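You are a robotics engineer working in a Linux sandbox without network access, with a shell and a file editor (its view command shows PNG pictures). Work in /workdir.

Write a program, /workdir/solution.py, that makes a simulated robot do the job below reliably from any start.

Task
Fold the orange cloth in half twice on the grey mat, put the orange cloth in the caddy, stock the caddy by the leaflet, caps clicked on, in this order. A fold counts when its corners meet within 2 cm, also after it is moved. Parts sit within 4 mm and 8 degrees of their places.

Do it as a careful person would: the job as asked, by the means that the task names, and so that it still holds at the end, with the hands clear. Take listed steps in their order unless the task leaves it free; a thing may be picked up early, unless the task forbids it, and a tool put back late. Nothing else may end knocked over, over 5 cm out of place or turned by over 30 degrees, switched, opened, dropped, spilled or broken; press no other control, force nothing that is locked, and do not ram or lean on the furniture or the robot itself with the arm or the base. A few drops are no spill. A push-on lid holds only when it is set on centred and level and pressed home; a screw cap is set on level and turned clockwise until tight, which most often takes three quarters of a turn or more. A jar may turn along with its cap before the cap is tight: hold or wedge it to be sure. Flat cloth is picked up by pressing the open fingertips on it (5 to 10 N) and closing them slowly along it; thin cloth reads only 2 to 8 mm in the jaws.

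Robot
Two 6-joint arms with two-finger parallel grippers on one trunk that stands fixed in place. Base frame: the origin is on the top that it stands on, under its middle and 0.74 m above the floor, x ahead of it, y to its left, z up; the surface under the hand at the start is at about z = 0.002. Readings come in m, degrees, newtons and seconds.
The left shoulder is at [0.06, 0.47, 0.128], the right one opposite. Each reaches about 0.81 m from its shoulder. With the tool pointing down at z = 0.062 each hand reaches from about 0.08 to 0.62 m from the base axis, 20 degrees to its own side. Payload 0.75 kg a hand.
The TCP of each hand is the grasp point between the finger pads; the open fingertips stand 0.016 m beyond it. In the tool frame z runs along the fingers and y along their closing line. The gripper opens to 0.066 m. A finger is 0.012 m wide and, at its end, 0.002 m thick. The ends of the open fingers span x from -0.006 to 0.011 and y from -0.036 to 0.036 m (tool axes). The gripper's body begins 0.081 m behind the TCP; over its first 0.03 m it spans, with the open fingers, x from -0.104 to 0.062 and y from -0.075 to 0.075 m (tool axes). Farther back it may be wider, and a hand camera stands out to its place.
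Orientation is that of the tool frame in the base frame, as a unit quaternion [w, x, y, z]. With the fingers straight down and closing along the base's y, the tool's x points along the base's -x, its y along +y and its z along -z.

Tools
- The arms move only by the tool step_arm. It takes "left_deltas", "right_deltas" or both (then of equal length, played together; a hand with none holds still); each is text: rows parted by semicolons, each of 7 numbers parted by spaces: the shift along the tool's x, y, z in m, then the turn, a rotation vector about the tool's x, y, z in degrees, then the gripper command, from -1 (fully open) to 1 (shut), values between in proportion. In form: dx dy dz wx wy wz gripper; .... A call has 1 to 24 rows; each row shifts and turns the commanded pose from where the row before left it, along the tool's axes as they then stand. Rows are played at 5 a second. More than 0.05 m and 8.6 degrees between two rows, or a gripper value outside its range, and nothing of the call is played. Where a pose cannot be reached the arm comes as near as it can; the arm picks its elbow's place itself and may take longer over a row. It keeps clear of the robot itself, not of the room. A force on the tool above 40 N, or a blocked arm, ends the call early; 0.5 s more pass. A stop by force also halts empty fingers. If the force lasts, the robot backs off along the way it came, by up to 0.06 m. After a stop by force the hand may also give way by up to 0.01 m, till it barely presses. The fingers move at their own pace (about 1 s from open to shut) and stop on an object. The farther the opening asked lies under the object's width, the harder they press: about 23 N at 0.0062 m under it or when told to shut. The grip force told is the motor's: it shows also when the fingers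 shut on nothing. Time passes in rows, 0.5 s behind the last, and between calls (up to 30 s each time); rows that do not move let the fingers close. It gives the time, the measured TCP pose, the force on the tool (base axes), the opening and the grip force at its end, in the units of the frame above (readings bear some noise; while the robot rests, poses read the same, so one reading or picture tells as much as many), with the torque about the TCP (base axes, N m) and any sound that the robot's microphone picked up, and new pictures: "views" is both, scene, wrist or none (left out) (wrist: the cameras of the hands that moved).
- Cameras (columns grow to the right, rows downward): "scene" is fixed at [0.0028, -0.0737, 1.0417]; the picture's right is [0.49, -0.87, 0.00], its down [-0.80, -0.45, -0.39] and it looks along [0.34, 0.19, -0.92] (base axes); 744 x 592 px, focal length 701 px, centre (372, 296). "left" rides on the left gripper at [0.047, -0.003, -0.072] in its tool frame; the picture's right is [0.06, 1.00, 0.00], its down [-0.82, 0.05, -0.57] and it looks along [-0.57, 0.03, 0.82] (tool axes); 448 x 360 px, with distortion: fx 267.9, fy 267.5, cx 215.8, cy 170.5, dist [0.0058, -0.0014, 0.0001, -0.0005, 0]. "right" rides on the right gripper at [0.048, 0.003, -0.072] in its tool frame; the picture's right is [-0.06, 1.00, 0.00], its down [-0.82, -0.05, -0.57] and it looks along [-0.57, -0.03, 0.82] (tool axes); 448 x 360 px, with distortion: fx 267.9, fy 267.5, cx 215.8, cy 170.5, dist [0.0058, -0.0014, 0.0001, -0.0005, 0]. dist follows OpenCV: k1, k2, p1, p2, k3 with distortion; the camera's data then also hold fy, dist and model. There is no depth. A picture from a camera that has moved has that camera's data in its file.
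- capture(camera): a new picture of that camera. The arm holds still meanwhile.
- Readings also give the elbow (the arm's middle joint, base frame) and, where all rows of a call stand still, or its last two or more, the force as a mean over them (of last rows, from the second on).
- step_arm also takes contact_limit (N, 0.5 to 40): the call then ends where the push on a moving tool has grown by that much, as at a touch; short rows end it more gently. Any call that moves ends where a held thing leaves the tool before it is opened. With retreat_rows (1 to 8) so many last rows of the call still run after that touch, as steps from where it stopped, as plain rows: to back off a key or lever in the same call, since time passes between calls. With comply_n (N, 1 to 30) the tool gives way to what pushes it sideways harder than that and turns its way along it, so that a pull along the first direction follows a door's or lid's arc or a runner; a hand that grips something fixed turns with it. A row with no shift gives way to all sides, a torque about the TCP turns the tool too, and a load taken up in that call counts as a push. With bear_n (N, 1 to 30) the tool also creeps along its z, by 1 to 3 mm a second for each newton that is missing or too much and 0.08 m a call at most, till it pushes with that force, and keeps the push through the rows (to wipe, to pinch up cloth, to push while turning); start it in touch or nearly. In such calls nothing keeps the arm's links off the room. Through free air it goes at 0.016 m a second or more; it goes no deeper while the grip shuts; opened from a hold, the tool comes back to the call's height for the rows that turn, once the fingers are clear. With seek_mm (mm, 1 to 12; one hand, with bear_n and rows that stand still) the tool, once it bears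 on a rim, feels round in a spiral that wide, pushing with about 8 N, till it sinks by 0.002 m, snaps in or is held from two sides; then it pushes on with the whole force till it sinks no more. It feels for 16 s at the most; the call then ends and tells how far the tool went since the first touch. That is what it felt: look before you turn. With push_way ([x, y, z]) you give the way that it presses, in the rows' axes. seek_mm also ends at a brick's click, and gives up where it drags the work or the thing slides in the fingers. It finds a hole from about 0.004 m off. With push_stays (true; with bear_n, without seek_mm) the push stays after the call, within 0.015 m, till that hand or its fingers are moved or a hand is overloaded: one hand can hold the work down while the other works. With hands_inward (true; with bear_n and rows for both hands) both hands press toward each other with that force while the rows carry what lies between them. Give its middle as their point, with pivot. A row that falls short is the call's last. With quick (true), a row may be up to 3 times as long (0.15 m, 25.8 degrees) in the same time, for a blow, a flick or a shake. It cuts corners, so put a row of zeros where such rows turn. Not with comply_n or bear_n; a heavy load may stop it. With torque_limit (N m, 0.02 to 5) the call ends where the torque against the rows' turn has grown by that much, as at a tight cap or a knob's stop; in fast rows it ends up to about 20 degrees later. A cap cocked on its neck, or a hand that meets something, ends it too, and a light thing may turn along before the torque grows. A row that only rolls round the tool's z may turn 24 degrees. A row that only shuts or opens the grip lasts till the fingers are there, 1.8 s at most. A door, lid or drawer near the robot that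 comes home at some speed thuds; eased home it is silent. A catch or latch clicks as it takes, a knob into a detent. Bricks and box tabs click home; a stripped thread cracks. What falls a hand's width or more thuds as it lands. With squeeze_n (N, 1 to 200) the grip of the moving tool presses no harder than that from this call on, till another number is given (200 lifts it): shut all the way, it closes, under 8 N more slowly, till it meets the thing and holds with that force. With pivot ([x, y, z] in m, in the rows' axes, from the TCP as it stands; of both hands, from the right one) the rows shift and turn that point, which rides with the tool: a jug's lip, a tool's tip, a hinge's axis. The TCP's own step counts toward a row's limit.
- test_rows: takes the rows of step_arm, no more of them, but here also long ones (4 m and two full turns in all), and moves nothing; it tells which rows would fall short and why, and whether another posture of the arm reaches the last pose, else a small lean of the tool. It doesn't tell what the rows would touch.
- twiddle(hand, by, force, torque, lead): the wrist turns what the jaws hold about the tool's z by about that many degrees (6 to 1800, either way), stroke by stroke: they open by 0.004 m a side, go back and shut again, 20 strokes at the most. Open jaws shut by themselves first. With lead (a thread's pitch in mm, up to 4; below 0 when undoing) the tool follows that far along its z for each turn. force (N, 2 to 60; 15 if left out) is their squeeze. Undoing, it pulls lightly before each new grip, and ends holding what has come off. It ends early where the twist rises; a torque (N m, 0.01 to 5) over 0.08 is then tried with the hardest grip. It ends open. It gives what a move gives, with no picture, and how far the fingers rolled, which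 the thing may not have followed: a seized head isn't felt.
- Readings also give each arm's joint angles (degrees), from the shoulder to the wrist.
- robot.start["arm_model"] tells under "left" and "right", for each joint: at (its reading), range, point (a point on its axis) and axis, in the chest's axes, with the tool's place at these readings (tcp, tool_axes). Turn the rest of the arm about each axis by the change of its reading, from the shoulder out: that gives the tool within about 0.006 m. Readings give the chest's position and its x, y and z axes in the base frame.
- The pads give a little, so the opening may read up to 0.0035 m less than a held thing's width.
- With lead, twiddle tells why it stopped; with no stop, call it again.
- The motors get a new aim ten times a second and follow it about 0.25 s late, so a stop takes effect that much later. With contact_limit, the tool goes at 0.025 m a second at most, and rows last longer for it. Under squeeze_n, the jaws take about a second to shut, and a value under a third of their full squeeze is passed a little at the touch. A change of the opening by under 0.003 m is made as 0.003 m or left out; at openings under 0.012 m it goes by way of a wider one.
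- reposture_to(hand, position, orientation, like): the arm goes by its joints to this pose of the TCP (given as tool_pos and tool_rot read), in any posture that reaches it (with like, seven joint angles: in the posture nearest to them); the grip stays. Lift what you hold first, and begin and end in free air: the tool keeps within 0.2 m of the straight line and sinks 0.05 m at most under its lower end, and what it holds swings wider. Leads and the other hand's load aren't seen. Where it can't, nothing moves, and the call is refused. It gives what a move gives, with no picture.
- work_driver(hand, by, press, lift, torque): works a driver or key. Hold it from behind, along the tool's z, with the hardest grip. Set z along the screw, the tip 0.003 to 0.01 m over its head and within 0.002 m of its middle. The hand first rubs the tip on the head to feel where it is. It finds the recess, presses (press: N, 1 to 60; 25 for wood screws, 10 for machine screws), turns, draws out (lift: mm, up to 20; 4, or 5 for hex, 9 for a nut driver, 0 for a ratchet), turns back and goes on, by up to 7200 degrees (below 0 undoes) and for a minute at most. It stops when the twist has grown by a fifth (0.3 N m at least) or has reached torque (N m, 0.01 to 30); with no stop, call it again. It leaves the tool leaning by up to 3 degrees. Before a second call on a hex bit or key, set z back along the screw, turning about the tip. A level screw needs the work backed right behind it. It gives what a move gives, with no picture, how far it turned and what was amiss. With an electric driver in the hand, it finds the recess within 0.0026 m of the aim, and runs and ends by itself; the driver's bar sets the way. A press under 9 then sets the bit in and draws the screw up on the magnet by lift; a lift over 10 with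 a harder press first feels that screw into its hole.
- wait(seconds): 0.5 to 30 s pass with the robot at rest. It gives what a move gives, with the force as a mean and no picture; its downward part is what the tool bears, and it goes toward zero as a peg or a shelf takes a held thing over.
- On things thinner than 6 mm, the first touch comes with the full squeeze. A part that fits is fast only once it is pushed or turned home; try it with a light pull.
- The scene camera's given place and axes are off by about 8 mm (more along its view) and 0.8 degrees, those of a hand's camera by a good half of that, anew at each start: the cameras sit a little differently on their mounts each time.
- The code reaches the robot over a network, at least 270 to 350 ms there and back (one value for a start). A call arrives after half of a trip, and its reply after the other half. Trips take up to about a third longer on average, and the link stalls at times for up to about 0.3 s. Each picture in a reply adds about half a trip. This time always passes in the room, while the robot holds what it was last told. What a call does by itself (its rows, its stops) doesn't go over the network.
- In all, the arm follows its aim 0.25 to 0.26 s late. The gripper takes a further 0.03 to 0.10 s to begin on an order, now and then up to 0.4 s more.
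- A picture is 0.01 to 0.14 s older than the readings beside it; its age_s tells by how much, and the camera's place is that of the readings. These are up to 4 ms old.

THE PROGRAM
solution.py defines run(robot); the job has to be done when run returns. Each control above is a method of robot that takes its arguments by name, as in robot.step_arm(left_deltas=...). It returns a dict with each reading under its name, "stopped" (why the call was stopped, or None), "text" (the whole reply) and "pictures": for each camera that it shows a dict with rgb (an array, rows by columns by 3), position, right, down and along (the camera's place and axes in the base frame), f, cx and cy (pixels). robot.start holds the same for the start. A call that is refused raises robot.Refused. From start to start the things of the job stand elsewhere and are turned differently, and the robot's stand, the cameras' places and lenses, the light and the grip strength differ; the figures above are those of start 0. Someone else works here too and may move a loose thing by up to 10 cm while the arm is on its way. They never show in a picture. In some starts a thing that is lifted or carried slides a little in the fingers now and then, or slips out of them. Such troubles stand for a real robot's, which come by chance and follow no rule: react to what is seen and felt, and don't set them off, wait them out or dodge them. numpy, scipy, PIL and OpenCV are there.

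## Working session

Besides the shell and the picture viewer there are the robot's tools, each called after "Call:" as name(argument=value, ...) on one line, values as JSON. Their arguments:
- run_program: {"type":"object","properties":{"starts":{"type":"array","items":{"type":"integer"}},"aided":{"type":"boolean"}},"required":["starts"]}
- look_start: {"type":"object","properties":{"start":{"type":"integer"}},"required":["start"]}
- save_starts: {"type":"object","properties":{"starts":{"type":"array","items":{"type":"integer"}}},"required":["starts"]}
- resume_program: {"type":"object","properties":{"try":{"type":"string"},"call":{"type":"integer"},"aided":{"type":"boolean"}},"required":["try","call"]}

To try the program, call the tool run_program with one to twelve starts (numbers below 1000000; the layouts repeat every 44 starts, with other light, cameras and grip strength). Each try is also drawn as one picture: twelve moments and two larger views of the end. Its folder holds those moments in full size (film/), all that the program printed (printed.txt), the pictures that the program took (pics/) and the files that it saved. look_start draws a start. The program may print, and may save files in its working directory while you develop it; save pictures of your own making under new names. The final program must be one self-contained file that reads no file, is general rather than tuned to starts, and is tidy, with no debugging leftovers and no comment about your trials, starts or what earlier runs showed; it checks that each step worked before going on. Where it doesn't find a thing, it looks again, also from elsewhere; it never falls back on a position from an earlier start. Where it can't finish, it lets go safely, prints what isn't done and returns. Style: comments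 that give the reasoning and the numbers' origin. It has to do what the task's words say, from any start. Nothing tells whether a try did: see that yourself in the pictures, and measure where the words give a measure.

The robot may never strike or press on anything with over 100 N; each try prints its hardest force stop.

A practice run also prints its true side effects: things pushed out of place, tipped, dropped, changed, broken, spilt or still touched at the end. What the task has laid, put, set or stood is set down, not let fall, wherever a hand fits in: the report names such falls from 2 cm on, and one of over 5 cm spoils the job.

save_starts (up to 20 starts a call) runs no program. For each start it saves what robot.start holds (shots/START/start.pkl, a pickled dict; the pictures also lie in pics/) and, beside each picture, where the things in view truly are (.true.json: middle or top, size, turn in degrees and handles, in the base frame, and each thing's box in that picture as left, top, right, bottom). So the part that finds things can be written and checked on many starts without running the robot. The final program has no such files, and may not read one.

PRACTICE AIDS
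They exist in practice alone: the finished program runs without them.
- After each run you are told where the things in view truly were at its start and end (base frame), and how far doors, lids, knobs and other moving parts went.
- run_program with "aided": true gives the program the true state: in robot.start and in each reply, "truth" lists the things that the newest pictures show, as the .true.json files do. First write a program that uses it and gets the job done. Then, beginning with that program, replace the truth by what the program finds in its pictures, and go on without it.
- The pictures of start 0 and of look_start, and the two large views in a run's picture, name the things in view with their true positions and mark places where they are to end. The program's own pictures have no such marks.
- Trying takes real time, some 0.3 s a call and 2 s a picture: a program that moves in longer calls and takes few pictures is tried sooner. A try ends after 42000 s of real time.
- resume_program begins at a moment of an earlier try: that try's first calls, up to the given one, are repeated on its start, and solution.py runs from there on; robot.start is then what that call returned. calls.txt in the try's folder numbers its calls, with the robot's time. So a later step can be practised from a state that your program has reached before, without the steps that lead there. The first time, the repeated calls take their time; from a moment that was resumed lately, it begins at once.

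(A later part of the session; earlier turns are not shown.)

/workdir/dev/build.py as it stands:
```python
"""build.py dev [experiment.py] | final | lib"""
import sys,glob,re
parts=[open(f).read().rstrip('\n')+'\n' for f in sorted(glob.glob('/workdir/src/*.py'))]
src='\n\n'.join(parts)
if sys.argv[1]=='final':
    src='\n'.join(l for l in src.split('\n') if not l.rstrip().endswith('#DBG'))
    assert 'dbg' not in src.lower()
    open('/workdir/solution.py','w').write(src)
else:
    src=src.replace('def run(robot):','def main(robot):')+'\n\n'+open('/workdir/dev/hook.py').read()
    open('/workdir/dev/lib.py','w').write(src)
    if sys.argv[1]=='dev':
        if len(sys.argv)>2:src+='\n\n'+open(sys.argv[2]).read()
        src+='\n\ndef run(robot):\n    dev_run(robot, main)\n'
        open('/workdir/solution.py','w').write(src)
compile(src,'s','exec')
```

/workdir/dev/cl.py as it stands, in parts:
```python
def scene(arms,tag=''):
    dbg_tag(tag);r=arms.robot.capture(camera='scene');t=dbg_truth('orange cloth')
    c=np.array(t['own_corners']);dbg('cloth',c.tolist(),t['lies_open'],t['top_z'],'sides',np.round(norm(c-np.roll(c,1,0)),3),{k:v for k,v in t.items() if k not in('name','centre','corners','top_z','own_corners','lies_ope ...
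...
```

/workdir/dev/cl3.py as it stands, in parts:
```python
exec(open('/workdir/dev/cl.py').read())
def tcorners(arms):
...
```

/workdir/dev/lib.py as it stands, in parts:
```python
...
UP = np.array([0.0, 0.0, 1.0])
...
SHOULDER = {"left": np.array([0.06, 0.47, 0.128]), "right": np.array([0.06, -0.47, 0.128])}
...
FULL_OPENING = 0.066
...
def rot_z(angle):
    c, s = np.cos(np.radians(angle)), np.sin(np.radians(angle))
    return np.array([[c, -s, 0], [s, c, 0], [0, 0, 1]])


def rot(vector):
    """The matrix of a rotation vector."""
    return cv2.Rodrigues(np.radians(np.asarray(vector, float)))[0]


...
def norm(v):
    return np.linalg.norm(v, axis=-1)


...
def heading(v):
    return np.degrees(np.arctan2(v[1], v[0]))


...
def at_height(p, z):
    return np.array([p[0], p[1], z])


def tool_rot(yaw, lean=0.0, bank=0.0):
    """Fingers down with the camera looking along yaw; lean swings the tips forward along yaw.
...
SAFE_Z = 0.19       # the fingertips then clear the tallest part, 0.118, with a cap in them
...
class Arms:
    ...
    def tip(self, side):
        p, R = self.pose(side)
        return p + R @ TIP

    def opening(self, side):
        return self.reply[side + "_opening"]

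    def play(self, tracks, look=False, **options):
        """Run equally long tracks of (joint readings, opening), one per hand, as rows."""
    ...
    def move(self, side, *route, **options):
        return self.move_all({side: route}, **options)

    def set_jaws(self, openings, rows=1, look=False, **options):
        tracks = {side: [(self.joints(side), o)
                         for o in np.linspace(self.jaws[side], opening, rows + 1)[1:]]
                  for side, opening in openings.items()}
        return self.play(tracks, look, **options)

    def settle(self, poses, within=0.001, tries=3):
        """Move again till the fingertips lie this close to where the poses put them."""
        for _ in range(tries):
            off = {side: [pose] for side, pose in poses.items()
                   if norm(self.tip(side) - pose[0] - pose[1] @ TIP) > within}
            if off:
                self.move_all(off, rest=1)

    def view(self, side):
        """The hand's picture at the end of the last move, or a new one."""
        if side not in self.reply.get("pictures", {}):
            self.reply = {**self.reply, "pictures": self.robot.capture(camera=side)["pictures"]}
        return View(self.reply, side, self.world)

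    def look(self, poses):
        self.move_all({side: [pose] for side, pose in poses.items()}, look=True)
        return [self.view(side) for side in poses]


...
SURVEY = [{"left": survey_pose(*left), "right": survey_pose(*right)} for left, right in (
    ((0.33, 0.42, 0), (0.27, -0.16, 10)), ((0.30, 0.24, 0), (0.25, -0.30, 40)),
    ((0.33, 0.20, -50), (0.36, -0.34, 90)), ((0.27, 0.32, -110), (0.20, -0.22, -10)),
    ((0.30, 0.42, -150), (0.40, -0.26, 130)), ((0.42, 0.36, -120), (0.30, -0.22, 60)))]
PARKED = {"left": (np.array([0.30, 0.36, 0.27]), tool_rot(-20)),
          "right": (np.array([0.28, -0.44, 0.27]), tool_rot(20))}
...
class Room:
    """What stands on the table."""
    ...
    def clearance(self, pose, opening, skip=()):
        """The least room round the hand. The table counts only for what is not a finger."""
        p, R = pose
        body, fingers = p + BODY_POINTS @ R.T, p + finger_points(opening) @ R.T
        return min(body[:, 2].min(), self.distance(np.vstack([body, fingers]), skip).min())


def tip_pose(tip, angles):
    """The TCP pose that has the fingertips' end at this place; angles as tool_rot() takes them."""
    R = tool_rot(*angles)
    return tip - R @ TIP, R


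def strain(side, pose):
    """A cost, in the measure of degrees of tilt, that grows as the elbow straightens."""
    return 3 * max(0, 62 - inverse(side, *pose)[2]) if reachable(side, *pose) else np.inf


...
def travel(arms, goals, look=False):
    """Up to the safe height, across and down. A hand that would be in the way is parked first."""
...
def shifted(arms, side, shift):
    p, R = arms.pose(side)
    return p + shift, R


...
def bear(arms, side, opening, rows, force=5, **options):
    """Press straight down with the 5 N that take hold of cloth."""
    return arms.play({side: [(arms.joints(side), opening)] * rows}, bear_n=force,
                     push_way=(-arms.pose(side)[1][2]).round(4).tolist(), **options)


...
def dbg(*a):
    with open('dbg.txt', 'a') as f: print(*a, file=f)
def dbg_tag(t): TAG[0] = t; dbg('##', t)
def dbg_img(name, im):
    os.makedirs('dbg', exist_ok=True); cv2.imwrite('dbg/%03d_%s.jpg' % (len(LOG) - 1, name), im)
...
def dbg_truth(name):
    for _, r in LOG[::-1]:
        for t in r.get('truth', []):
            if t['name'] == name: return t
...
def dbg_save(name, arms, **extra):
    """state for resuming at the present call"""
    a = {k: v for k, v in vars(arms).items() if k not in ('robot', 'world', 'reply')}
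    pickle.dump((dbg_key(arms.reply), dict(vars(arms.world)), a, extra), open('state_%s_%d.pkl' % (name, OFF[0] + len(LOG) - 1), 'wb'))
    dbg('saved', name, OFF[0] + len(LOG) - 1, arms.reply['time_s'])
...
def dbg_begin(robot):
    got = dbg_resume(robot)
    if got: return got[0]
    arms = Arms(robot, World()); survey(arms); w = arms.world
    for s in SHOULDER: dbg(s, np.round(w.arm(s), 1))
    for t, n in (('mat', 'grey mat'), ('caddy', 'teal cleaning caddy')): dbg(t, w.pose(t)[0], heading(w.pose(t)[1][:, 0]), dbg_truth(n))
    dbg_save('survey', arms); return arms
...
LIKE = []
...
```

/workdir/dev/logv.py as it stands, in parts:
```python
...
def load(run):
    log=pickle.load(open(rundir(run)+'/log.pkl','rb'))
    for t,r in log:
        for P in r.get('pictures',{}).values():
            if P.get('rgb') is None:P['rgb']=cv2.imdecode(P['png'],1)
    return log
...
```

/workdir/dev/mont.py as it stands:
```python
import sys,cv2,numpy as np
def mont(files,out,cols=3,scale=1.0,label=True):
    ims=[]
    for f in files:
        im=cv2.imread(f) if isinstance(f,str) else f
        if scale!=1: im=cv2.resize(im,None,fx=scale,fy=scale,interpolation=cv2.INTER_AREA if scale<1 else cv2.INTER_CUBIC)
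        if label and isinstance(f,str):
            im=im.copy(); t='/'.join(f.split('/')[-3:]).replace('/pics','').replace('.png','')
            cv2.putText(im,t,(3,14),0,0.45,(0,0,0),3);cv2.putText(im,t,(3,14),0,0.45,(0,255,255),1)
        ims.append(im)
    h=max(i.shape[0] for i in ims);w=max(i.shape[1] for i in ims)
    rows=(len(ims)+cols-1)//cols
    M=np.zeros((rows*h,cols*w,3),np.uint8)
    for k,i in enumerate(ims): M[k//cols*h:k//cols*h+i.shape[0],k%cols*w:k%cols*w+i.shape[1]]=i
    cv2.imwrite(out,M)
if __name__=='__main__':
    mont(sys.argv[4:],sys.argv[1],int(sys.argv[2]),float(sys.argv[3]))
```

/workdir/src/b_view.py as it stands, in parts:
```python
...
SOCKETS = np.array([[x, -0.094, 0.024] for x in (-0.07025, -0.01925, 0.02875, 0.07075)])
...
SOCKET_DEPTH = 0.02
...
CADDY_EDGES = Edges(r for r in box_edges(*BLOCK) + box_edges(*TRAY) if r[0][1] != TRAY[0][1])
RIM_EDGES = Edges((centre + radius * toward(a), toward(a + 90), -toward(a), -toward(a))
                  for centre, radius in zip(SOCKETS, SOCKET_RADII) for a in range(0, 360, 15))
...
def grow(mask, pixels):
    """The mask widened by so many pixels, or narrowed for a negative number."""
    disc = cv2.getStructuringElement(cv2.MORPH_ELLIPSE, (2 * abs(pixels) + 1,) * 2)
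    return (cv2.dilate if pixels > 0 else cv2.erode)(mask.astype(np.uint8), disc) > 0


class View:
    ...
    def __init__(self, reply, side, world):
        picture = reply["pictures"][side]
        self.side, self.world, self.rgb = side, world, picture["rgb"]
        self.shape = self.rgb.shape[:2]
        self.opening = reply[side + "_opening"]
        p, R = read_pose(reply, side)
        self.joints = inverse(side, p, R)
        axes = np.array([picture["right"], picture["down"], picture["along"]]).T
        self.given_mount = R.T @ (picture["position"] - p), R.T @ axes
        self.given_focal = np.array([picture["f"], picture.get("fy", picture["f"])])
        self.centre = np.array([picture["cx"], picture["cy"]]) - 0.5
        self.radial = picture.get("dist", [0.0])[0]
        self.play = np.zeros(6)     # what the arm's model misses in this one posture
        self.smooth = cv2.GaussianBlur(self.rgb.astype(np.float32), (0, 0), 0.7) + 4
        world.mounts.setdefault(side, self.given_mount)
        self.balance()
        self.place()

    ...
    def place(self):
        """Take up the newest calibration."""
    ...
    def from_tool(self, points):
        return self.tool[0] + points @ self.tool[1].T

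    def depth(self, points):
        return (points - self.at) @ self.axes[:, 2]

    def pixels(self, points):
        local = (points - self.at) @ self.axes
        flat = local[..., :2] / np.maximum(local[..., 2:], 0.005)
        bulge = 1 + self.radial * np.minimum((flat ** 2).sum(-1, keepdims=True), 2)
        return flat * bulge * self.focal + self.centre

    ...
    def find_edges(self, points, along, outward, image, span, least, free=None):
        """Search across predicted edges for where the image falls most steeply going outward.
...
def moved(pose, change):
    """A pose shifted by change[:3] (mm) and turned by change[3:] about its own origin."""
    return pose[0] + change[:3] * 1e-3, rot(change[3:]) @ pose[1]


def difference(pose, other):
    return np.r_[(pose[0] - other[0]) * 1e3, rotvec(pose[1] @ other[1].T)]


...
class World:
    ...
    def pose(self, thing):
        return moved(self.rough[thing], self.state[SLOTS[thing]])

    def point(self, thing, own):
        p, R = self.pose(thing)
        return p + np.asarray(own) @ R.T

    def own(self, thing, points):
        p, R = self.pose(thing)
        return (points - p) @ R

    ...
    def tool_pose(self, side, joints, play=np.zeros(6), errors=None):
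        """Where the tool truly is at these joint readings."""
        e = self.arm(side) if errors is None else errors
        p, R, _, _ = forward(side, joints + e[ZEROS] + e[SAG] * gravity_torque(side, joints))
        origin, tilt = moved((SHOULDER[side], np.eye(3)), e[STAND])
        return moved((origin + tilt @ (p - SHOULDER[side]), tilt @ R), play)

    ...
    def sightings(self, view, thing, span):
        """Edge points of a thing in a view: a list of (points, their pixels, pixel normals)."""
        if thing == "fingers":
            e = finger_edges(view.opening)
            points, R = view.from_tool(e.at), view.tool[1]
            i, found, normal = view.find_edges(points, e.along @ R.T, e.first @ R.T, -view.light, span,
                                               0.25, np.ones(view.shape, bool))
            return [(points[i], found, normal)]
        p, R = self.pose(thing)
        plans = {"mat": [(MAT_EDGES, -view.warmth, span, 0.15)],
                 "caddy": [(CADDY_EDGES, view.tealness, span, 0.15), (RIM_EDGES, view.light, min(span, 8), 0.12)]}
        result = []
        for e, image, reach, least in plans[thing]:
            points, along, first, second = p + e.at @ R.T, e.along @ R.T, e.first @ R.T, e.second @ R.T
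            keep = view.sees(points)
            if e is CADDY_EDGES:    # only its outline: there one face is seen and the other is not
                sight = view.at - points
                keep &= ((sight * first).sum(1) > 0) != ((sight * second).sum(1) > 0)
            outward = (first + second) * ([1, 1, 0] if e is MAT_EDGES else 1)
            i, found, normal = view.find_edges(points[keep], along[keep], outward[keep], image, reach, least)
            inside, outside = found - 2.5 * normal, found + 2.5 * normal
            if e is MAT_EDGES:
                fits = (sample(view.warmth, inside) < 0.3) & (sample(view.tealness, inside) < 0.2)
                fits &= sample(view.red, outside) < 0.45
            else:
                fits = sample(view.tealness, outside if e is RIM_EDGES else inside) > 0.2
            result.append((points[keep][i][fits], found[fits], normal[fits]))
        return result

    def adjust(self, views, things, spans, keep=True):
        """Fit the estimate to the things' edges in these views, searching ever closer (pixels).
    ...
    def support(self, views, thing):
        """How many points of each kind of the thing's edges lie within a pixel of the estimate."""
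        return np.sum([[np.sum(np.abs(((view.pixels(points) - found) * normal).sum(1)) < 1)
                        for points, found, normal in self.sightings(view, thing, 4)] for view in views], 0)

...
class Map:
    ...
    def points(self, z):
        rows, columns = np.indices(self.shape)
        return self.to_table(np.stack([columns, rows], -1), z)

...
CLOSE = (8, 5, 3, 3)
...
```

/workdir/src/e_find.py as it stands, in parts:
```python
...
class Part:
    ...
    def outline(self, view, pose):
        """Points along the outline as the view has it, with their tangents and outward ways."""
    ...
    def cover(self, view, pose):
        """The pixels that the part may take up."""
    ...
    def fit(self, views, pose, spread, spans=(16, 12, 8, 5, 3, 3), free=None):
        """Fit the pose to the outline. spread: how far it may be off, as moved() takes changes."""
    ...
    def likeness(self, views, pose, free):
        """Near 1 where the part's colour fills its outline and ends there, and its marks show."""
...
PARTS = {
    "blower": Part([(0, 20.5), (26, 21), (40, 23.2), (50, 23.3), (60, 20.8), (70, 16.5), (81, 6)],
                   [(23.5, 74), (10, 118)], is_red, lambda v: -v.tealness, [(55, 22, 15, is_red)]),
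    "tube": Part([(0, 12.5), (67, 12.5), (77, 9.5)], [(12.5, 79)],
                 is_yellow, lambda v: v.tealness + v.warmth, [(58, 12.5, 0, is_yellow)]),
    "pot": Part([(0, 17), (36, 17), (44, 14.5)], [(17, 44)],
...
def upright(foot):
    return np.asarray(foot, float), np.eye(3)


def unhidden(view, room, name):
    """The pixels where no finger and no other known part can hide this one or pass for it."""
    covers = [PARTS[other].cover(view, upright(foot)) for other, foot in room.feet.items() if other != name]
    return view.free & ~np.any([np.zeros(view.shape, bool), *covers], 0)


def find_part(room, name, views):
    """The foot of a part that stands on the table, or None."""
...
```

```bash
cd /workdir; cat src/e_find.py src/f_sheet.py; cat dev/fake.py dev/sv.py dev/logv.py
```

```text
# ---------------------------------------------------------------------------------------------
# Finding the parts
# ---------------------------------------------------------------------------------------------


class Part:
    """A turned part. Its frame has the origin in the middle of its foot and z along its axis.

    profile: (height, radius) in mm, measured in side views, as far up as it has its own colour.
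    posts: (radius, height) in mm of the cylinders that enclose it.
    colour: the mask of its pixels in a view. contrast: an image that falls at its outline.
    marks: rings of a telling colour as (height, radius, degrees that they face up, colour).
    """

    def __init__(self, profile, posts, colour, contrast, marks):
        self.profile, self.posts = np.array(profile) * 1e-3, np.array(posts) * 1e-3
        self.colour, self.contrast, self.marks = colour, contrast, marks
        self.radius, self.height = self.posts.max(0)
        self.middle = self.profile[:, 0].max() / 2
        self.points = np.array([toward(a) * r + UP * z for z, r in self.profile for a in range(0, 360, 12)])
        self.ring = np.arange(len(self.points)) // 30

    def outline(self, view, pose):
        """Points along the outline as the view has it, with their tangents and outward ways."""
        points = pose[0] + self.points @ pose[1].T
        pixels = view.pixels(points)
        hull = cv2.convexHull(pixels.astype(np.float32), returnPoints=False).ravel()
        at, along = [np.zeros((0, 3))], [np.zeros((0, 3))]
        for a, b in zip(hull, np.roll(hull, -1)):
            if abs(self.ring[a] - self.ring[b]) <= 1:    # other sides of the hull bridge a hollow
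                count = int(min(norm(pixels[b] - pixels[a]) / 4, 40)) + 1
                at.append(points[a] + np.outer((np.arange(count) + 0.5) / count, points[b] - points[a]))
                along.append(np.tile(unit(points[b] - points[a]), (count, 1)))
        at, along = np.vstack(at), np.vstack(along)
        return at, along, at - points.mean(0)

    def cover(self, view, pose):
        """The pixels that the part may take up."""
        mask = np.zeros(view.shape, np.uint8)
        for radius, height in self.posts:
            rims = np.array([toward(a) * radius + UP * z for z in (0, height) for a in range(0, 360, 30)])
            rims = pose[0] + rims @ pose[1].T
            if view.depth(rims).min() > 0.02:
                cv2.fillConvexPoly(mask, cv2.convexHull(np.round(view.pixels(rims)).astype(np.int32)), 1)
        return mask > 0

    def fit(self, views, pose, spread, spans=(16, 12, 8, 5, 3, 3), free=None):
        """Fit the pose to the outline. spread: how far it may be off, as moved() takes changes."""
        start, images = pose, [self.contrast(view) for view in views]
        for span in spans:
            H = np.diag(np.asarray(spread, float) ** -2.0)
            g = H @ difference(pose, start)
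            for view, image, unhidden in zip(views, images, free or [None] * len(views)):
                at, along, outward = self.outline(view, pose)
                i, found, normal = view.find_edges(at, along, outward, image, span, 0.15, unhidden)
                slopes = view.slopes(at[i], normal)
                J = np.hstack([slopes * 1e-3, np.radians(np.cross(at[i] - pose[0], slopes))])
                miss = ((view.pixels(at[i]) - found) * normal).sum(1)
                weights = 1 / (max(1.0, span / 3) ** 2 + miss ** 2)
                H += J.T @ (J * weights[:, None])
                g += J.T @ (weights * miss)
            pose = moved(pose, -np.linalg.solve(H, g))
        return pose

    def likeness(self, views, pose, free):
        """Near 1 where the part's colour fills its outline and ends there, and its marks show."""
        hits, seen = np.zeros((2, 1 + len(self.marks)))
        round_it = np.array([toward(a) for a in range(0, 360, 20)]) @ pose[1].T
        for view, unhidden in zip(views, free):
            at, _, outward = self.outline(view, pose)
            inside, edge, mask = view.pixels(at - outward * 0.3), view.pixels(at), self.colour(view)
            outside = edge + unit(edge - inside) * np.maximum(4, norm(edge - inside) * 0.8)[:, None]
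            shown = sample(unhidden, inside, 0, False) & sample(unhidden, outside, 0, False)
            hits[0] += np.sum(shown * (1.0 * sample(mask, inside, 0) - sample(mask, outside, 0))) / max(len(at), 1)
            seen[0] += shown.sum() / max(len(at), 1)
            for k, (z, radius, rise, colour) in enumerate(self.marks, 1):
                points = pose[0] + (pose[1][:, 2] * z + round_it * radius) * 1e-3
                facing = unit(round_it + pose[1][:, 2] * np.tan(np.radians(rise)))
                shown = (unit(view.at - points) * facing).sum(1) > 0.25
                shown &= sample(unhidden, view.pixels(points), 0, False)
                hits[k] += np.mean(shown & sample(colour(view), view.pixels(points), 0))
                seen[k] += shown.mean()
        shares = hits / (seen + 0.05)
        return max(shares[0], 0) * shares[1:].min()


def is_red(view):
    return (view.red > 0.8) & (view.red > -1.5 * view.blue)


def is_yellow(view):
    return (view.blue < -0.85) & (view.red > 0.05) & (view.red < 0.15 - 0.28 * view.blue)


def is_green(view):
    return (view.red < -0.05) & (view.blue < -0.2 + 0.15 * view.red) & ~view.teal()


def is_lime(view):
    return (view.red < 0.02) & (view.blue < -0.7) & (view.blue < 2 * view.red)


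def is_blue(view):
    return (view.blue > 0.05) & (view.red < -0.2)


def is_white(view):
    return (view.blue > -0.33) & (np.abs(view.red) < 0.22) & (view.light > view.table_light - 0.5)


def is_dark(view):
    return (view.light < view.table_light - 0.7) & (np.abs(view.red - 0.2) < 0.4) & (view.blue > -0.5)


def is_black(view):
    return (view.light < view.table_light - 0.6) & (view.blue > -0.36) & (np.abs(view.red - 0.1) < 0.3)


# In the order of the search: the plainer parts are looked for where the striking ones are not.
PARTS = {
    "blower": Part([(0, 20.5), (26, 21), (40, 23.2), (50, 23.3), (60, 20.8), (70, 16.5), (81, 6)],
                   [(23.5, 74), (10, 118)], is_red, lambda v: -v.tealness, [(55, 22, 15, is_red)]),
    "tube": Part([(0, 12.5), (67, 12.5), (77, 9.5)], [(12.5, 79)],
                 is_yellow, lambda v: v.tealness + v.warmth, [(58, 12.5, 0, is_yellow)]),
    "pot": Part([(0, 17), (36, 17), (44, 14.5)], [(17, 44)],
                is_green, lambda v: v.tealness, [(44, 7, 89, is_lime)]),
    "bottle": Part([(0, 15.8), (66, 15.8), (74, 11.5), (85, 9)], [(16, 74), (10, 96)],
                   lambda v: is_white(v) | is_blue(v), lambda v: -v.warmth,
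                   [(52, 15.8, 0, is_blue), (72, 12.5, 30, is_white)]),
    "lid": Part([(0, 18), (15, 17.7)], [(18, 15)], is_green, lambda v: v.tealness, [(15, 11, 89, is_green)]),
    "blue cap": Part([(0, 12), (29, 11.7)], [(12, 29)], is_blue, lambda v: -v.warmth, [(29, 6, 89, is_blue)]),
    "black cap": Part([(0, 13), (17, 12.7)], [(13, 17)], is_dark, lambda v: -v.light, [(17, 7, 89, is_black)])}
STANDING = np.r_[15, 15, 0.3, 0.01, 0.01, 0.01]
LIKE_ENOUGH = 0.3


def upright(foot):
    return np.asarray(foot, float), np.eye(3)


def unhidden(view, room, name):
    """The pixels where no finger and no other known part can hide this one or pass for it."""
    covers = [PARTS[other].cover(view, upright(foot)) for other, foot in room.feet.items() if other != name]
    return view.free & ~np.any([np.zeros(view.shape, bool), *covers], 0)


def find_part(room, name, views):
    """The foot of a part that stands on the table, or None."""
    part = PARTS[name]
    free = [unhidden(view, room, name) for view in views]
    height, _, _, telling = part.marks[0]
    guesses = []
    for view, shown in zip(views, free):
        for blob in blobs(grow(grow(telling(view) & shown, 2), -3), 15)[:10]:
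            middle = view.on_plane(np.argwhere(blob).mean(0)[::-1], height * 1e-3)
            area = blob.sum() * (view.depth(middle) / view.focal[0]) ** 2
            if 0.2 * part.radius ** 2 < area < 3 * part.radius * (part.height + 2 * part.radius):
                guesses.append(at_height(middle, 0))
    best = LIKE_ENOUGH, None
    for k, foot in enumerate(guesses):
        if room.on_table(foot) and all(norm(foot - earlier) > 0.006 for earlier in guesses[:k]):
            near = [i for i, view in enumerate(views) if view.sees((foot + UP * part.middle)[None])[0]]
            near_views, near_free = [views[i] for i in near], [free[i] for i in near]
            pose = part.fit(near_views, upright(foot), STANDING, free=near_free)
            likeness = part.likeness(near_views, pose, near_free)
            if likeness > best[0]:
                best = likeness, at_height(pose[0], 0)
            dbg_like(name, foot, pose[0], likeness, len(near))  #DBG
    return best[1]
# ---------------------------------------------------------------------------------------------
# Seeing the cloth
# ---------------------------------------------------------------------------------------------

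SIDE = 0.278        # of the cloth, as it measures lying flat
CLOTH_Z = 0.004     # the top of one layer on the mat


class Sheet:
    """The cloth's outline as the views show it at the height of an edge that lies on the mat."""

    def __init__(self, views, middle):
        self.views, self.grid = views, Map(middle - 0.3, middle + 0.3, 0.001)
        masks, seen = zip(*(self.grid.warp(view, view.orange(), CLOTH_Z) for view in views))
        self.share = (np.array(masks) * seen).sum(0) / np.maximum(np.sum(seen, 0), 1)
        found = blobs(self.share > 0.5, 3000)
        if not found:
            raise Trouble("the cloth was not found")
        self.mask = ndimage.binary_fill_holes(found[0])
        self.unseen = np.sum(grow(self.mask, 3) & ~np.any(seen, 0))
        self.area = self.mask.sum() * self.grid.cell ** 2 / SIDE ** 2
        self.middle = self.grid.to_table(np.argwhere(self.mask).mean(0)[::-1], 0)
        rim = max(cv2.findContours(self.mask.astype(np.uint8), cv2.RETR_EXTERNAL, cv2.CHAIN_APPROX_NONE)[0], key=len)
        self.yaw = cv2.minAreaRect(rim)[2]
        # The outline runs anticlockwise, with a point for each mm.
        rim = ndimage.gaussian_filter1d(rim[::-1, 0].astype(float), 1, 0, mode="wrap")
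        run = np.r_[0, np.cumsum(norm(np.diff(rim, axis=0)))]
        self.rim = self.grid.to_table(np.stack([np.interp(np.arange(run[-1]), run, c) for c in rim.T], 1), 0)

    def border(self, way):
        """The straight line along the side that faces about this way, as (point, outward heading)."""
        way += wrap(self.yaw - way, 90)
        offsets = self.rim - self.middle
        out, along = offsets @ toward(way), offsets @ toward(way + 90)
        keep = (out > 0) & (np.abs(along) < 0.75 * np.abs(along).max())
        fit = least_squares(lambda line: line[0] + line[1] * along[keep] - out[keep], [np.median(out[keep]), 0],
                            loss="cauchy", f_scale=0.001).x
        return self.middle + toward(way) * fit[0], way - np.degrees(np.arctan(fit[1]))

    def frame(self, way):
        """Where the four borders meet, anticlockwise from the corner ahead and to the left."""
        lines = [self.border(way + 90 * k) for k in range(4)]
        normals = np.array([toward(h)[:2] for _, h in lines])
        reach = np.array([p @ toward(h) for p, h in lines])
        return np.array([at_height(np.linalg.solve(normals[[k, k - 3]], reach[[k, k - 3]]), 0) for k in range(4)])

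    def nearest(self, p):
        return self.rim[np.argmin(norm(self.rim - at_height(p, 0)))]

    def edge(self, p, way):
        """Where a line from p leaves the cloth, as a mean over the width of a pinch."""
        offsets = self.rim - at_height(p, 0)
        near = (np.abs(offsets @ toward(way + 90)) < 0.016) & (offsets @ toward(way) > 0)
        return at_height(p, 0) + toward(way) * np.median(offsets[near] @ toward(way))

    def peaks(self):
        """Points of the outline that may be corners: (doubt, point, inward heading).

        A corner that lies free is sharp, square and at the same place in all views; the end of a
        fold is blunter, and as it stands higher the views disagree about it.
        """
        def chords(mm):
            return [unit(np.roll(self.rim, -sign * mm, 0) - self.rim) for sign in (1, -1)]

        def angles(mm):
            ahead, behind = chords(mm)
            return np.degrees(np.arctan2(np.cross(ahead, behind)[:, 2], (ahead * behind).sum(1))) % 360

        fine, mid, coarse = angles(5), angles(11), angles(22)
        disputed = ndimage.uniform_filter(4 * self.share * (1 - self.share), 21)
        result = []
        for k in np.flatnonzero((mid == ndimage.minimum_filter1d(mid, 31, mode="wrap")) & (mid < 145)):
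            doubt = max(0, fine[k] - 105) + abs(mid[k] - 92) / 2 + abs(coarse[k] - 88) / 2
            doubt += 200 * sample(disputed, self.grid.to_cells(self.rim[k:k + 1]))[0]
            result.append((doubt, self.rim[k], heading(sum(chords(22))[k])))
        return sorted(result, key=lambda peak: peak[0])


def look_at_cloth(arms, middle):
    """Three views from nearly straight above, turned so that the fingers hide different parts."""
    arms.jaws.update(dict.fromkeys(SHOULDER, FULL_OPENING))
    outward = heading(middle - SHOULDER["right"])
    poses = [looking_at(middle, outward + turn, -20, 0.245) for turn in (60, 0, -60)]
    travel(arms, {"left": PARKED["left"], "right": poses[0]}, look=True)
    views = [arms.view("right")] + [arms.look({"right": pose})[0] for pose in poses[1:]]
    arms.world.adjust(views, ("mat", "caddy"), CLOSE)
    return Sheet(views, middle)
"""a robot that only adds up its rows, for catching exceptions"""
import sys;sys.path.insert(0,'/workdir/dev')
from replay import *
class Fake:
    Refused=Exception
    def __init__(s,reply):
        s.start=dict(reply);s.start['pictures']={};s.r=dict(s.start);s.n=0;s.pose={k:read_pose(reply,k) for k in SHOULDER}
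    def step_arm(s,**k):
        r=dict(s.r);s.n+=1
        for side in SHOULDER:
            if side+'_deltas' not in k:continue
            p,R=s.pose[side];rows=k[side+'_deltas'].split(';');assert len(rows)<=24
            for row in rows:
                v=np.array(row.split(),float);assert norm(v[:3])<=.05 and norm(v[3:6])<=8.6,v
                p=p+R@v[:3];R=R@rot(v[3:6]);q=inverse(side,p,R)
                if not reachable(side,p,R,0):print('unreachable',side,p,q)
            s.pose[side]=p,R;r[side+'_tool_pos']=p;r[side+'_tool_rot']=np.roll(Rotation.from_matrix(R).as_quat(),1)
            r[side+'_opening']=max(.002,(1-v[6])/2*.066);r[side+'_grasp_force']=20.
        r['stopped']=None;r['text']='';r['time_s']+=len(rows)*.2+.8;s.r=r;return r
    def capture(s,**k):return {'pictures':{}}
def state(run,name):
    f=sorted(glob.glob(rundir(run)+f'/state_{name}_*.pkl'))[0];k,wd,a,e=pickle.load(open(f,'rb'));w=World();vars(w).update(wd);return w,int(f[:-4].split('_')[-1])
def sheet_at(run,name,log=None,n=3):
    w,i=state(run,name);log=log or load(run);off=0
    l=open(rundir(run)+'/dbg.txt').readline().split()
    if l[0]=='resumed':off=int(l[1][:-4].split('_')[-1])
    vs=[View(r,'right',w) for t,r in log[:i-off+1] if 'right' in r.get('pictures',{})][-n:]
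    w.adjust(vs,('mat','caddy'),CLOSE,keep=False);return Sheet(vs,np.array([.37,-.12,0])),w,log[i-off][1]
import glob
"""sv.py 'runglob,runglob' pattern cols scale : montage of saved debug images"""
import sys,glob;sys.path.insert(0,'/workdir/dev')
from mont import mont
fs=[f for r in sys.argv[1].split(',') for d in sorted(glob.glob('/workdir/runs/'+r)) for f in sorted(set(g for p in sys.argv[2].split(',') for g in glob.glob(d+'/dbg/*'+p+'*.jpg')))]
mont(fs,'/workdir/dev/v/a.png',int(sys.argv[3]),float(sys.argv[4]),False);print(len(fs))
import sys,pickle,cv2,numpy as np,glob
sys.path.insert(0,'/workdir/dev')
from mont import mont
def rundir(run):return sorted(glob.glob(f'/workdir/runs/{run}'))[-1]
def load(run):
    log=pickle.load(open(rundir(run)+'/log.pkl','rb'))
    for t,r in log:
        for P in r.get('pictures',{}).values():
            if P.get('rgb') is None:P['rgb']=cv2.imdecode(P['png'],1)
    return log
def pics(run,sel=None,cam=None,tag=None):
    log=load(run);out=[]
    for i,(t,r) in enumerate(log):
        if sel and i not in sel:continue
        if tag and not t.startswith(tag):continue
        for c,P in r.get('pictures',{}).items():
            if cam and c not in cam:continue
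            im=np.ascontiguousarray(P['rgb'][...,::-1])
            if c=='scene' and cam!=['scene']:im=cv2.resize(im,(452,360),interpolation=cv2.INTER_AREA)[:,:448].copy()
            s=f'{i} {t} {c[0]}';cv2.putText(im,s,(3,20),0,0.7,(0,0,0),4);cv2.putText(im,s,(3,20),0,0.7,(0,255,255),1);out.append(im)
    return out
if __name__=='__main__':
    a=sys.argv;sel=[i for p in a[2].split(',') for i in range(int(p.split('-')[0]),int(p.split('-')[-1])+1)]
    ims=[i for run in a[1].split(',') for i in pics(run,sel,a[5].split(',') if len(a)>5 else None)]
    mont(ims,'/workdir/dev/v/a.png',int(a[3]),float(a[4]));print(len(ims))
```

View /workdir/start0/pics/000_scene.png

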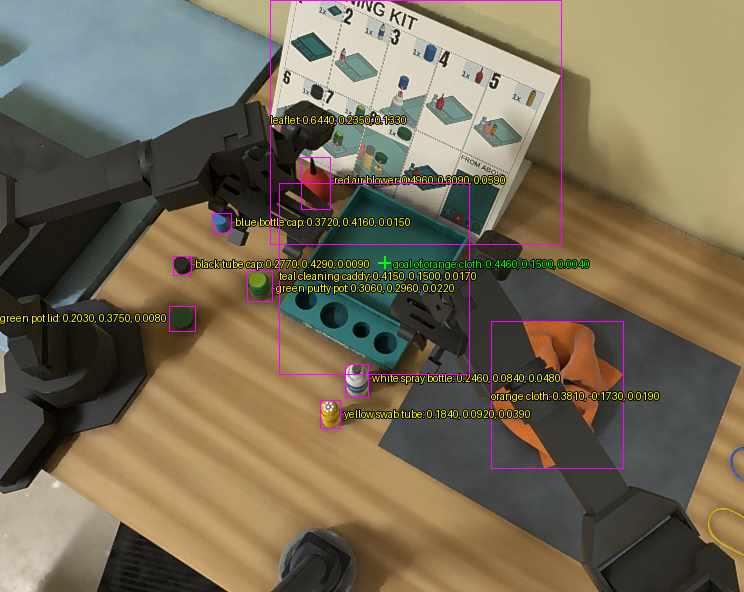

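```bash
cd /workdir; ls shots | tr '\n' ' '; ls shots/0 shots/0/pics; cat > dev/q1.py <<'E'
import json,glob,numpy as np
SH=['white spray bottle','red air blower','yellow swab tube','green putty pot','blue bottle cap','black tube cap','green pot lid','teal cleaning caddy']
for s in range(20):
    T={}
    for f in glob.glob(f'/workdir/shots/{s}/pics/*.true.json'):
        d=json.load(open(f));d=d if isinstance(d,list) else d.get('things',d)
        for t in d:T[t['name']]=t
    print(s,' '.join('%s(%3d,%3d|%3d)'%(n.split()[-1][:3],*(np.array(T[n]['centre'][:2])*1e3),1e3*np.hypot(T[n]['centre'][0]-.06,T[n]['centre'][1]-.47)) if n in T else n.split()[-1][:3]+'-' for n in SH))
print(T['white spray bottle'],T['blue bottle cap'],T['teal cleaning caddy'])
E
python3 dev/q1.py; cat dev/replay.py; cat dev/p4.py | head -30
```

```text
0 1 10 11 12 13 14 15 16 17 18 19 2 3 4 5 6 7 8 9 shots/0:
pics
start.pkl

shots/0/pics:
000_left.json
000_left.png
000_left.true.json
000_right.json
000_right.png
000_right.true.json
000_scene.json
000_scene.png
000_scene.true.json
0 bot(246, 84|428) blo(496,309|464) tub(184, 92|397) pot(306,296|301) cap(372,416|316) cap(277,429|220) lid(203,375|171) cad(415,150|477)
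1 bot(216,284|242) blo(239,215|311) tub(275,441|216) pot(213,407|165) cap(427,448|367) cap(360,459|300) lid(258,507|201) cad-
2 bot(282,415|228) blo(268,318|257) tub(219,145|361) pot(115,179|296) cap(449,357|405) cap(487,460|427) lid(197,280|234) cad(424,183|463)
3 bot(400,433|342) blo(142,165|315) tub(227,153|358) pot( 25,302|171) cap(314,337|286) cap(206,402|161) lid(246,295|255) cad(415,200|446)
4 bot(431,341|392) blo(281,462|221) tub(182,332|184) pot(230,213|308) cap(486,443|426) cap(367,422|310) lid(192,132|362) cad(415,200|446)
5 bot(244,242|292) blo(126,255|224) tub(368,372|323) pot(124,-21|495) cap(388,309|365) cap(239,339|221) lid(335,313|316) cad(415,150|477)
6 bot(336,458|276) blo( 99,  3|468) tub(244,170|351) pot(260,397|212) cap(395,348|356) cap(320,375|276) lid(157,254|236) cad(415,200|446)
7 bot(321,346|288) blo(127, 36|439) tub(129,275|206) pot(221,163|346) cap(509,346|465) cap(422,383|372) lid(205,223|286) cad(415,150|477)
8 bot(117,150|325) blo(337,418|281) tub(229,344|210) pot(199,255|256) cap(462,497|402) cap(470,409|414) lid( 38,280|191) cad(415,250|417)
9 bot(407,355|365) blo(173,272|227) tub(353,356|314) pot(201,131|367) cap(465,422|407) cap(233,351|209) lid(399,429|341) cad(415,200|446)
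10 bot(247,122|395) blo(387,364|343) tub(295,338|269) pot(183,157|336) cap(509,375|458) cap(501,456|441) lid(120,289|190) cad(415,200|446)
11 bot(214,332|206) blo(145,156|325) tub(223,400|177) pot(228,173|341) cap(420,369|373) cap(226,266|263) lid(218, 99|403) cad(415,200|446)
12 bot(340,369|297) blo(231,410|181) tub(161,140|345) pot(129,253|227) cap(439,373|391) cap(331,432|273) lid(438,433|379) cad(415,200|446)
13 bot(508,342|465) blo( 30,262|210) tub( 96,-11|482) pot(445,343|405) cap(314,339|285) cap(409,420|352) lid(191,188|310) cad(415,200|446)
14 bot(225,374|190) blo(207,256|259) tub(145,233|251) pot(122, 70|404) cap(506,376|455) cap(437,395|384) lid(277,302|274) cad(394,126|479)
15 bot( 94,263|209) blo(191,324|196) tub(229,169|345) pot(135, -3|478) cap(415,391|363) cap(197,395|156) lid(218,480|158) cad-
16 bot(178,119|370) blo(194,211|291) tub(373,363|330) pot(124,-24|498) cap(482,393|428) cap(297,325|277) lid(182,293|214) cad(415,150|477)
17 bot(240,187|335) blo(480,435|421) tub(109, 22|450) pot(255,382|213) cap(481,493|421) cap(355,419|299) lid(165,356|154) cad-
18 bot(208,289|233) blo(247,454|187) tub(282,337|258) pot(119,102|372) cap(377,333|345) cap(425,337|388) lid(415,394|363) cad-
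19 bot(115,132|342) blo(319,417|264) tub(143,303|186) pot(108,-19|491) cap(404,346|365) cap(237,303|243) lid(232,108|400) cad(415,200|446)
{'name': 'white spray bottle', 'centre': [0.115, 0.132, 0.048], 'size': [0.032, 0.032, 0.096], 'yaw': 97.0, 'tilt': 0, 'foot_top_z': [0.0, 0.096]} {'name': 'blue bottle cap', 'centre': [0.404, 0.346, 0.015], 'size': [0.024, 0.024, 0.029], 'yaw': 163.0, 'tilt': 0, 'foot_top_z': [0.0, 0.029], 'box': [291, 105, 314, 131]} {'name': 'teal cleaning caddy', 'centre': [0.415, 0.2, 0.017], 'size': [0.2, 0.25, 0.034], 'yaw': -90.0, 'tilt': 0, 'foot_top_z': [0.0, 0.034], 'box': [78, 8, 279, 216]}
import sys;sys.path.insert(0,'/workdir/dev')
from lib import *
import lib
from logv import load,rundir
from mont import mont
lib.dbg_move=lambda *a:None
lib.dbg=lambda *a:print(*a)
class Replay:
    Refused=Exception
    def __init__(s,run):
        s.log=load(run);s.start=s.log[0][1];s.i=0
    def __getattr__(s,n):
        def f(**k):
            s.i+=1;return s.log[s.i][1]
        return f
def draw(v,things=('mat','caddy'),scale=1):
    im=cv2.resize(np.ascontiguousarray(v.rgb[...,::-1]),None,fx=scale,fy=scale,interpolation=cv2.INTER_CUBIC)
    w=v.world
    for t,es in(('mat',[MAT_EDGES]),('caddy',[CADDY_EDGES,RIM_EDGES])):
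        if t not in things or t not in w.rough:continue
        for e in es:
            P=w.point(t,e.at)
            for p in v.pixels(P)[v.depth(P)>.02]:
                cv2.circle(im,tuple(np.clip((p+.5)*scale-.5,-1e4,1e4).round().astype(int).tolist()),1,(0,0,255),-1)
    return im
def offline_survey(run,last=None):
    log=load(run);w=World()
    allv=[]
    for i,(t,r) in enumerate(log):
        if i==0 or (t not in('','survey')):continue
        if last and i>last:break
        allv+=[View(r,s,w) for s in SHOULDER if s in r.get('pictures',{})]
    views=allv[:12]
    for side in SHOULDER:
        own = [view for view in views if view.side == side]
        w.mounts[side] = (np.mean([v.given_mount[0] for v in own], 0),Rotation.from_matrix([v.given_mount[1] for v in own]).mean().as_matrix())
        w.learn_cast(own)
    w.adjust(views, ("fingers",), WIDE)
    w.put("mat", *find_rectangle(views, View.grey, MAT_HALF, MAT_TOP))
    assert find_caddy(w, [view for view in views if view.side == "left"], ("mat",))
    w.adjust(views, ("mat", "caddy"), WIDE, keep=False)
    for v in allv:v.balance()
    w.adjust(allv, ("mat", "caddy"), WIDE)
    return log,w,allv
from p1 import *
import time
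SH=dict(zip(['bottle','blower','tube','pot','blue cap','black cap','lid'],NAMES))
for run in sys.argv[1:] or [f'012_start{k}' for k in range(2,12)]+['006_start0','006_start1','006_start14']:
    w,T,views,close=data(run);room=Room(w);views=[v for v in views if v.side=='left'];t0=time.time()
    cp,cR=w.pose('caddy');tc=T['teal cleaning caddy'];A=cR@rot_z(-tc['yaw']);s=run+' '
    for n in PARTS:
        lib.LIKE.clear();f=find_part(room,n,views)
        if SH[n] not in T:s+=f'| {n} notruth {f}';continue
        tr=cp+A@(np.array(T[SH[n]]['centre'])-tc['centre'])
        good=max([l[3] for l in lib.LIKE if norm((l[2]-tr)[:2])<.012],default=-1);bad=max([l[3] for l in lib.LIKE if norm((l[2]-tr)[:2])>=.012],default=0)
        if f is not None:room.feet[n]=f
        s+=f'| {n[:5]} {norm((f-tr)[:2])*1e3 if f is not None else -1:.1f} {good:.2f}/{bad:.2f} '
    print(s,'%.1fs'%(time.time()-t0))
```

```bash
cd /workdir; python3 - <<'E'
import re
p='src/b_view.py';s=open(p).read()
s=s.replace("""        self.play = np.zeros(6)     # what the arm's model misses in this one posture
""","""        self.play = np.zeros(6)     # what the arm's model misses in this one posture
        self.covered = np.zeros(self.shape, bool)   # by parts, which hide the caddy's edges
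""")
s=s.replace("""            i, found, normal = view.find_edges(points[keep], along[keep], outward[keep], image, reach, least)
""","""            i, found, normal = view.find_edges(points[keep], along[keep], outward[keep], image, reach, least,
                                               view.free & ~view.covered)
""")
s=s.replace("""    def depth(self, points):""","""    def for_arm(self, point):
        \"\"\"Where the arm has to aim, from about this posture, to meet a point seen here.\"\"\"
        p, R = self.world.tool_pose(self.side, self.joints)
        return p + R @ ((point - self.tool[0]) @ self.tool[1])

    def depth(self, points):""")
open(p,'w').write(s)
p='src/e_find.py';s=open(p).read()
s=s.replace("""    def fit(self, views, pose, spread, spans=(16, 12, 8, 5, 3, 3), free=None):
        \"\"\"Fit the pose to the outline. spread: how far it may be off, as moved() takes changes.\"\"\"
        start, images = pose, [self.contrast(view) for view in views]
        for span in spans:
            H = np.diag(np.asarray(spread, float) ** -2.0)
""","""    def fit(self, views, pose, spread, free, spans=(16, 12, 8, 5, 3, 3)):
        \"\"\"Fit the pose to the outline. spread: how far it may be off along and about its own axes.\"\"\"
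        start, images = pose, [self.contrast(view) for view in views]
        axes = np.kron(np.eye(2), pose[1])
        for span in spans:
            H = axes / np.square(spread) @ axes.T
""")
s=s.replace("zip(views, images, free or [None] * len(views))","zip(views, images, free)")
s=s.replace("STANDING, free=near_free)","STANDING, near_free)")
open(p,'w').write(s)
E
cat > dev/pa1.py <<'E'
exec(open('/workdir/dev/cl.py').read())
HAND='left'
GRIP={"bottle":(.040,.0316,200),"blower":(.031,.047,10),"tube":(.039,.025,15),"pot":(.024,.034,200),"blue cap":(.007,.024,200),"black cap":(.004,.026,200),"lid":(.0035,.036,200)}
STOCK=[('bottle',0,None),('blue cap',0,.074),('blower',1,None),('tube',2,None),('black cap',2,.067),('pot',3,None),('lid',3,.036)]
def tpart(arms,name):
    t=dbg_truth(SH[name]);c=dbg_truth('teal cleaning caddy');own=(np.array(t['centre'])-c['centre'])@rot_z(c['yaw'])
    return np.r_[own[:2],t['foot_top_z'][0]],t['tilt']
def best_yaw(room,tip,opening,skip):
    out=heading(tip-SHOULDER[HAND])
    def cost(turn):
        a=(out+turn,0,0);clear=room.clearance(tip_pose(tip,a),opening,skip)
        return abs(turn)/20+3000*max(0,.02-clear)+max(strain(HAND,tip_pose(at_height(tip,z),a)) for z in(tip[2],SAFE_Z)),clear
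    t=min(range(-150,151,10),key=cost);dbg('yaw',t,round(out+t),np.round(cost(t),3));return out+t
def draw_part(v,poses,tag):
    im=cv2.resize(np.ascontiguousarray(v.rgb[...,::-1]),None,fx=2,fy=2,interpolation=cv2.INTER_CUBIC)
    P=[PARTS[n].outline(v,p)[0] for n,p in poses]+[v.world.point('caddy',e.at) for e in(CADDY_EDGES,RIM_EDGES)];P=np.vstack(P)
    for p in v.pixels(P)[v.depth(P)>.02]:cv2.circle(im,tuple(np.clip((p+.5)*2-.5,-1e4,1e4).round().astype(int).tolist()),1,(255,0,255),-1)
    cv2.putText(im,os.getcwd().split('/')[-1].replace('start','')+' '+tag,(3,28),0,1,(0,255,255),2);dbg_img('P_'+tag.replace(' ',''),im)
def search(arms,room,names):
    arms.jaws[HAND]=FULL_OPENING;travel(arms,{'right':PARKED['right'],HAND:SURVEY[0][HAND]},look=True)
    views=[arms.view(HAND)]+[arms.look({HAND:p[HAND]})[0] for p in SURVEY[1:]]
    arms.world.adjust(views,('mat','caddy'),CLOSE)
    for n in names:room.feet.pop(n,None)
    for n in PARTS:
        if n in names:
            f=find_part(room,n,views)
            if f is not None:room.feet[n]=f
    dbg('found',{n:(f[:2]*1e3).round() for n,f in room.feet.items()})
def pick(arms,room,name):
    part=PARTS[name];z,width,squeeze=GRIP[name];opening=min(width+.018,FULL_OPENING)
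    for k in range(3):
        foot=room.feet[name];yaw=best_yaw(room,foot+UP*z,opening,(name,));arms.jaws[HAND]=FULL_OPENING
        travel(arms,{HAND:tip_pose(foot+UP*(part.height+.025),(yaw,0,0))},look=True);v=arms.view(HAND)
        f=find_part(room,name,[v]);dbg('seen',name,None if f is None else ((f-foot)*1e3).round(1),LIKE[-1:] and LIKE[-1][3])
        if f is None:search(arms,room,[n for n in PARTS if n not in room.stocked]);continue
        room.feet[name]=f;draw_part(v,[(name,upright(f))],'over '+name)
        if norm(f-foot)<.006:break
    arms.jaws[HAND]=opening
    arms.move(HAND,tip_pose(f+UP*(part.height+.008),(yaw,0,0)),rest=1)
    arms.move(HAND,tip_pose(f+UP*(z+.005),(yaw,0,0)),step=.012,rest=1);arms.settle({HAND:tip_pose(f+UP*z,(yaw,0,0))},.0008)
    arms.set_jaws({HAND:0},squeeze_n=squeeze)
    p,R=arms.pose(HAND);own=R.T@(f-p);own[1]=0;dbg('grip',name,arms.opening(HAND),arms.reply['left_grasp_force'],own*1e3)
    del room.feet[name];return own,R.T@rot_z(yaw)
def look_in_hand(arms,room,name,held,tag):
    v=arms.view(HAND);part=PARTS[name];pose=v.from_tool(held[0]),v.tool[1]@held[1]
    v.covered=grow(~unhidden(v,room,name)&v.free|part.cover(v,pose),4)
    c0=arms.world.pose('caddy');arms.world.adjust([v],('mat','caddy'),CLOSE);pose=v.from_tool(held[0]),v.tool[1]@held[1]
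    new=part.fit([v],pose,[4,.7,2,1,3,.01],[v.free]);d=difference(new,pose);A=pose[1]
    dbg('held',name,(d[:3]@A).round(1),(d[3:]@A).round(1),'like %.2f'%part.likeness([v],new,[v.free]),'caddy',difference(arms.world.pose('caddy'),c0).round(1),arms.world.support([v],'caddy'),'play',v.play.round(1))
    draw_part(v,[(name,new)]+[(n,upright(f)) for n,f in room.feet.items()],tag+' '+name)
    return v,((new[0]-v.tool[0])@v.tool[1],v.tool[1].T@new[1])
def holding(held,foot,yaw):
    axis=held[1][:,2];R=tool_rot(yaw);a=R@axis;R=rot(np.degrees(np.cross(a,UP)))@R
    return foot-R@held[0],R
def foot_of(arms,held):
    p,R=arms.pose(HAND);return p+R@held[0]
def put(arms,room,name,socket,seat,held):
    w=arms.world;z,width,squeeze=GRIP[name];place=lambda:w.point('caddy',SOCKETS[socket]+UP*((seat or 0)-SOCKET_DEPTH))
    under=[n for n,k,s in STOCK if k==socket and n!=name and seat]
    rim=PARTS[under[0]].height-seat if seat else SOCKET_DEPTH
    yaw=best_yaw(room,place()+UP*(z+.008),width+.01,under)
    ok=travel(arms,{HAND:holding(held,place()+UP*(rim+.02),yaw)},look=True)
    if not ok:dbg('## STOP',arms.reply['stopped']);scene(arms);dbg(dbg_truth(SH[name]));return False
    v,held=look_in_hand(arms,room,name,held,'hover');aim=v.for_arm(place())
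    arms.move(HAND,holding(held,aim+UP*(rim+.006),yaw),step=.01,rest=1);arms.settle({HAND:holding(held,aim+UP*(rim+.003),yaw)},.0005,4)
    r=lambda t:dbg(t,name,((foot_of(arms,held)-aim)*1e3).round(1),[l for l in arms.reply['text'].split('\n') if 'sound' in l or 'heard' in l])
    r('above');bear(arms,HAND,0,12,5);r('bear')
    if (foot_of(arms,held)-aim)[2]>rim-.004:bear(arms,HAND,0,3,8,seek_mm=5);r('seek')
    if seat:bear(arms,HAND,0,8,28);r('press')
    arms.set_jaws({HAND:width+.01},rows=2);room.feet[name]=place();room.stocked.append(name)
    arms.move(HAND,shifted(arms,HAND,UP*(PARTS[name].height-z+.02)),step=.012,look=True);v=arms.view(HAND)
    draw_part(v,[(n,upright(f)) for n,f in room.feet.items()],'done '+name)
    t,tilt=tpart(arms,name);dbg('## RESULT',name,((t-SOCKETS[socket]-UP*((seat or 0)-SOCKET_DEPTH))*1e3).round(1),tilt)
    return True
def main(robot):
    arms=dbg_begin(robot);room=Room(arms.world);room.stocked=[]
    search(arms,room,list(PARTS))
    for name,socket,seat in STOCK:
        dbg_tag(name);dbg_save('pre'+name.replace(' ',''),arms,feet=room.feet,stocked=room.stocked)
        if name not in room.feet:search(arms,room,[n for n in PARTS if n not in room.stocked])
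        if not put(arms,room,name,socket,seat,pick(arms,room,name)):return
E
python3 dev/build.py dev dev/pa1.py
```

```text
(no output)
```

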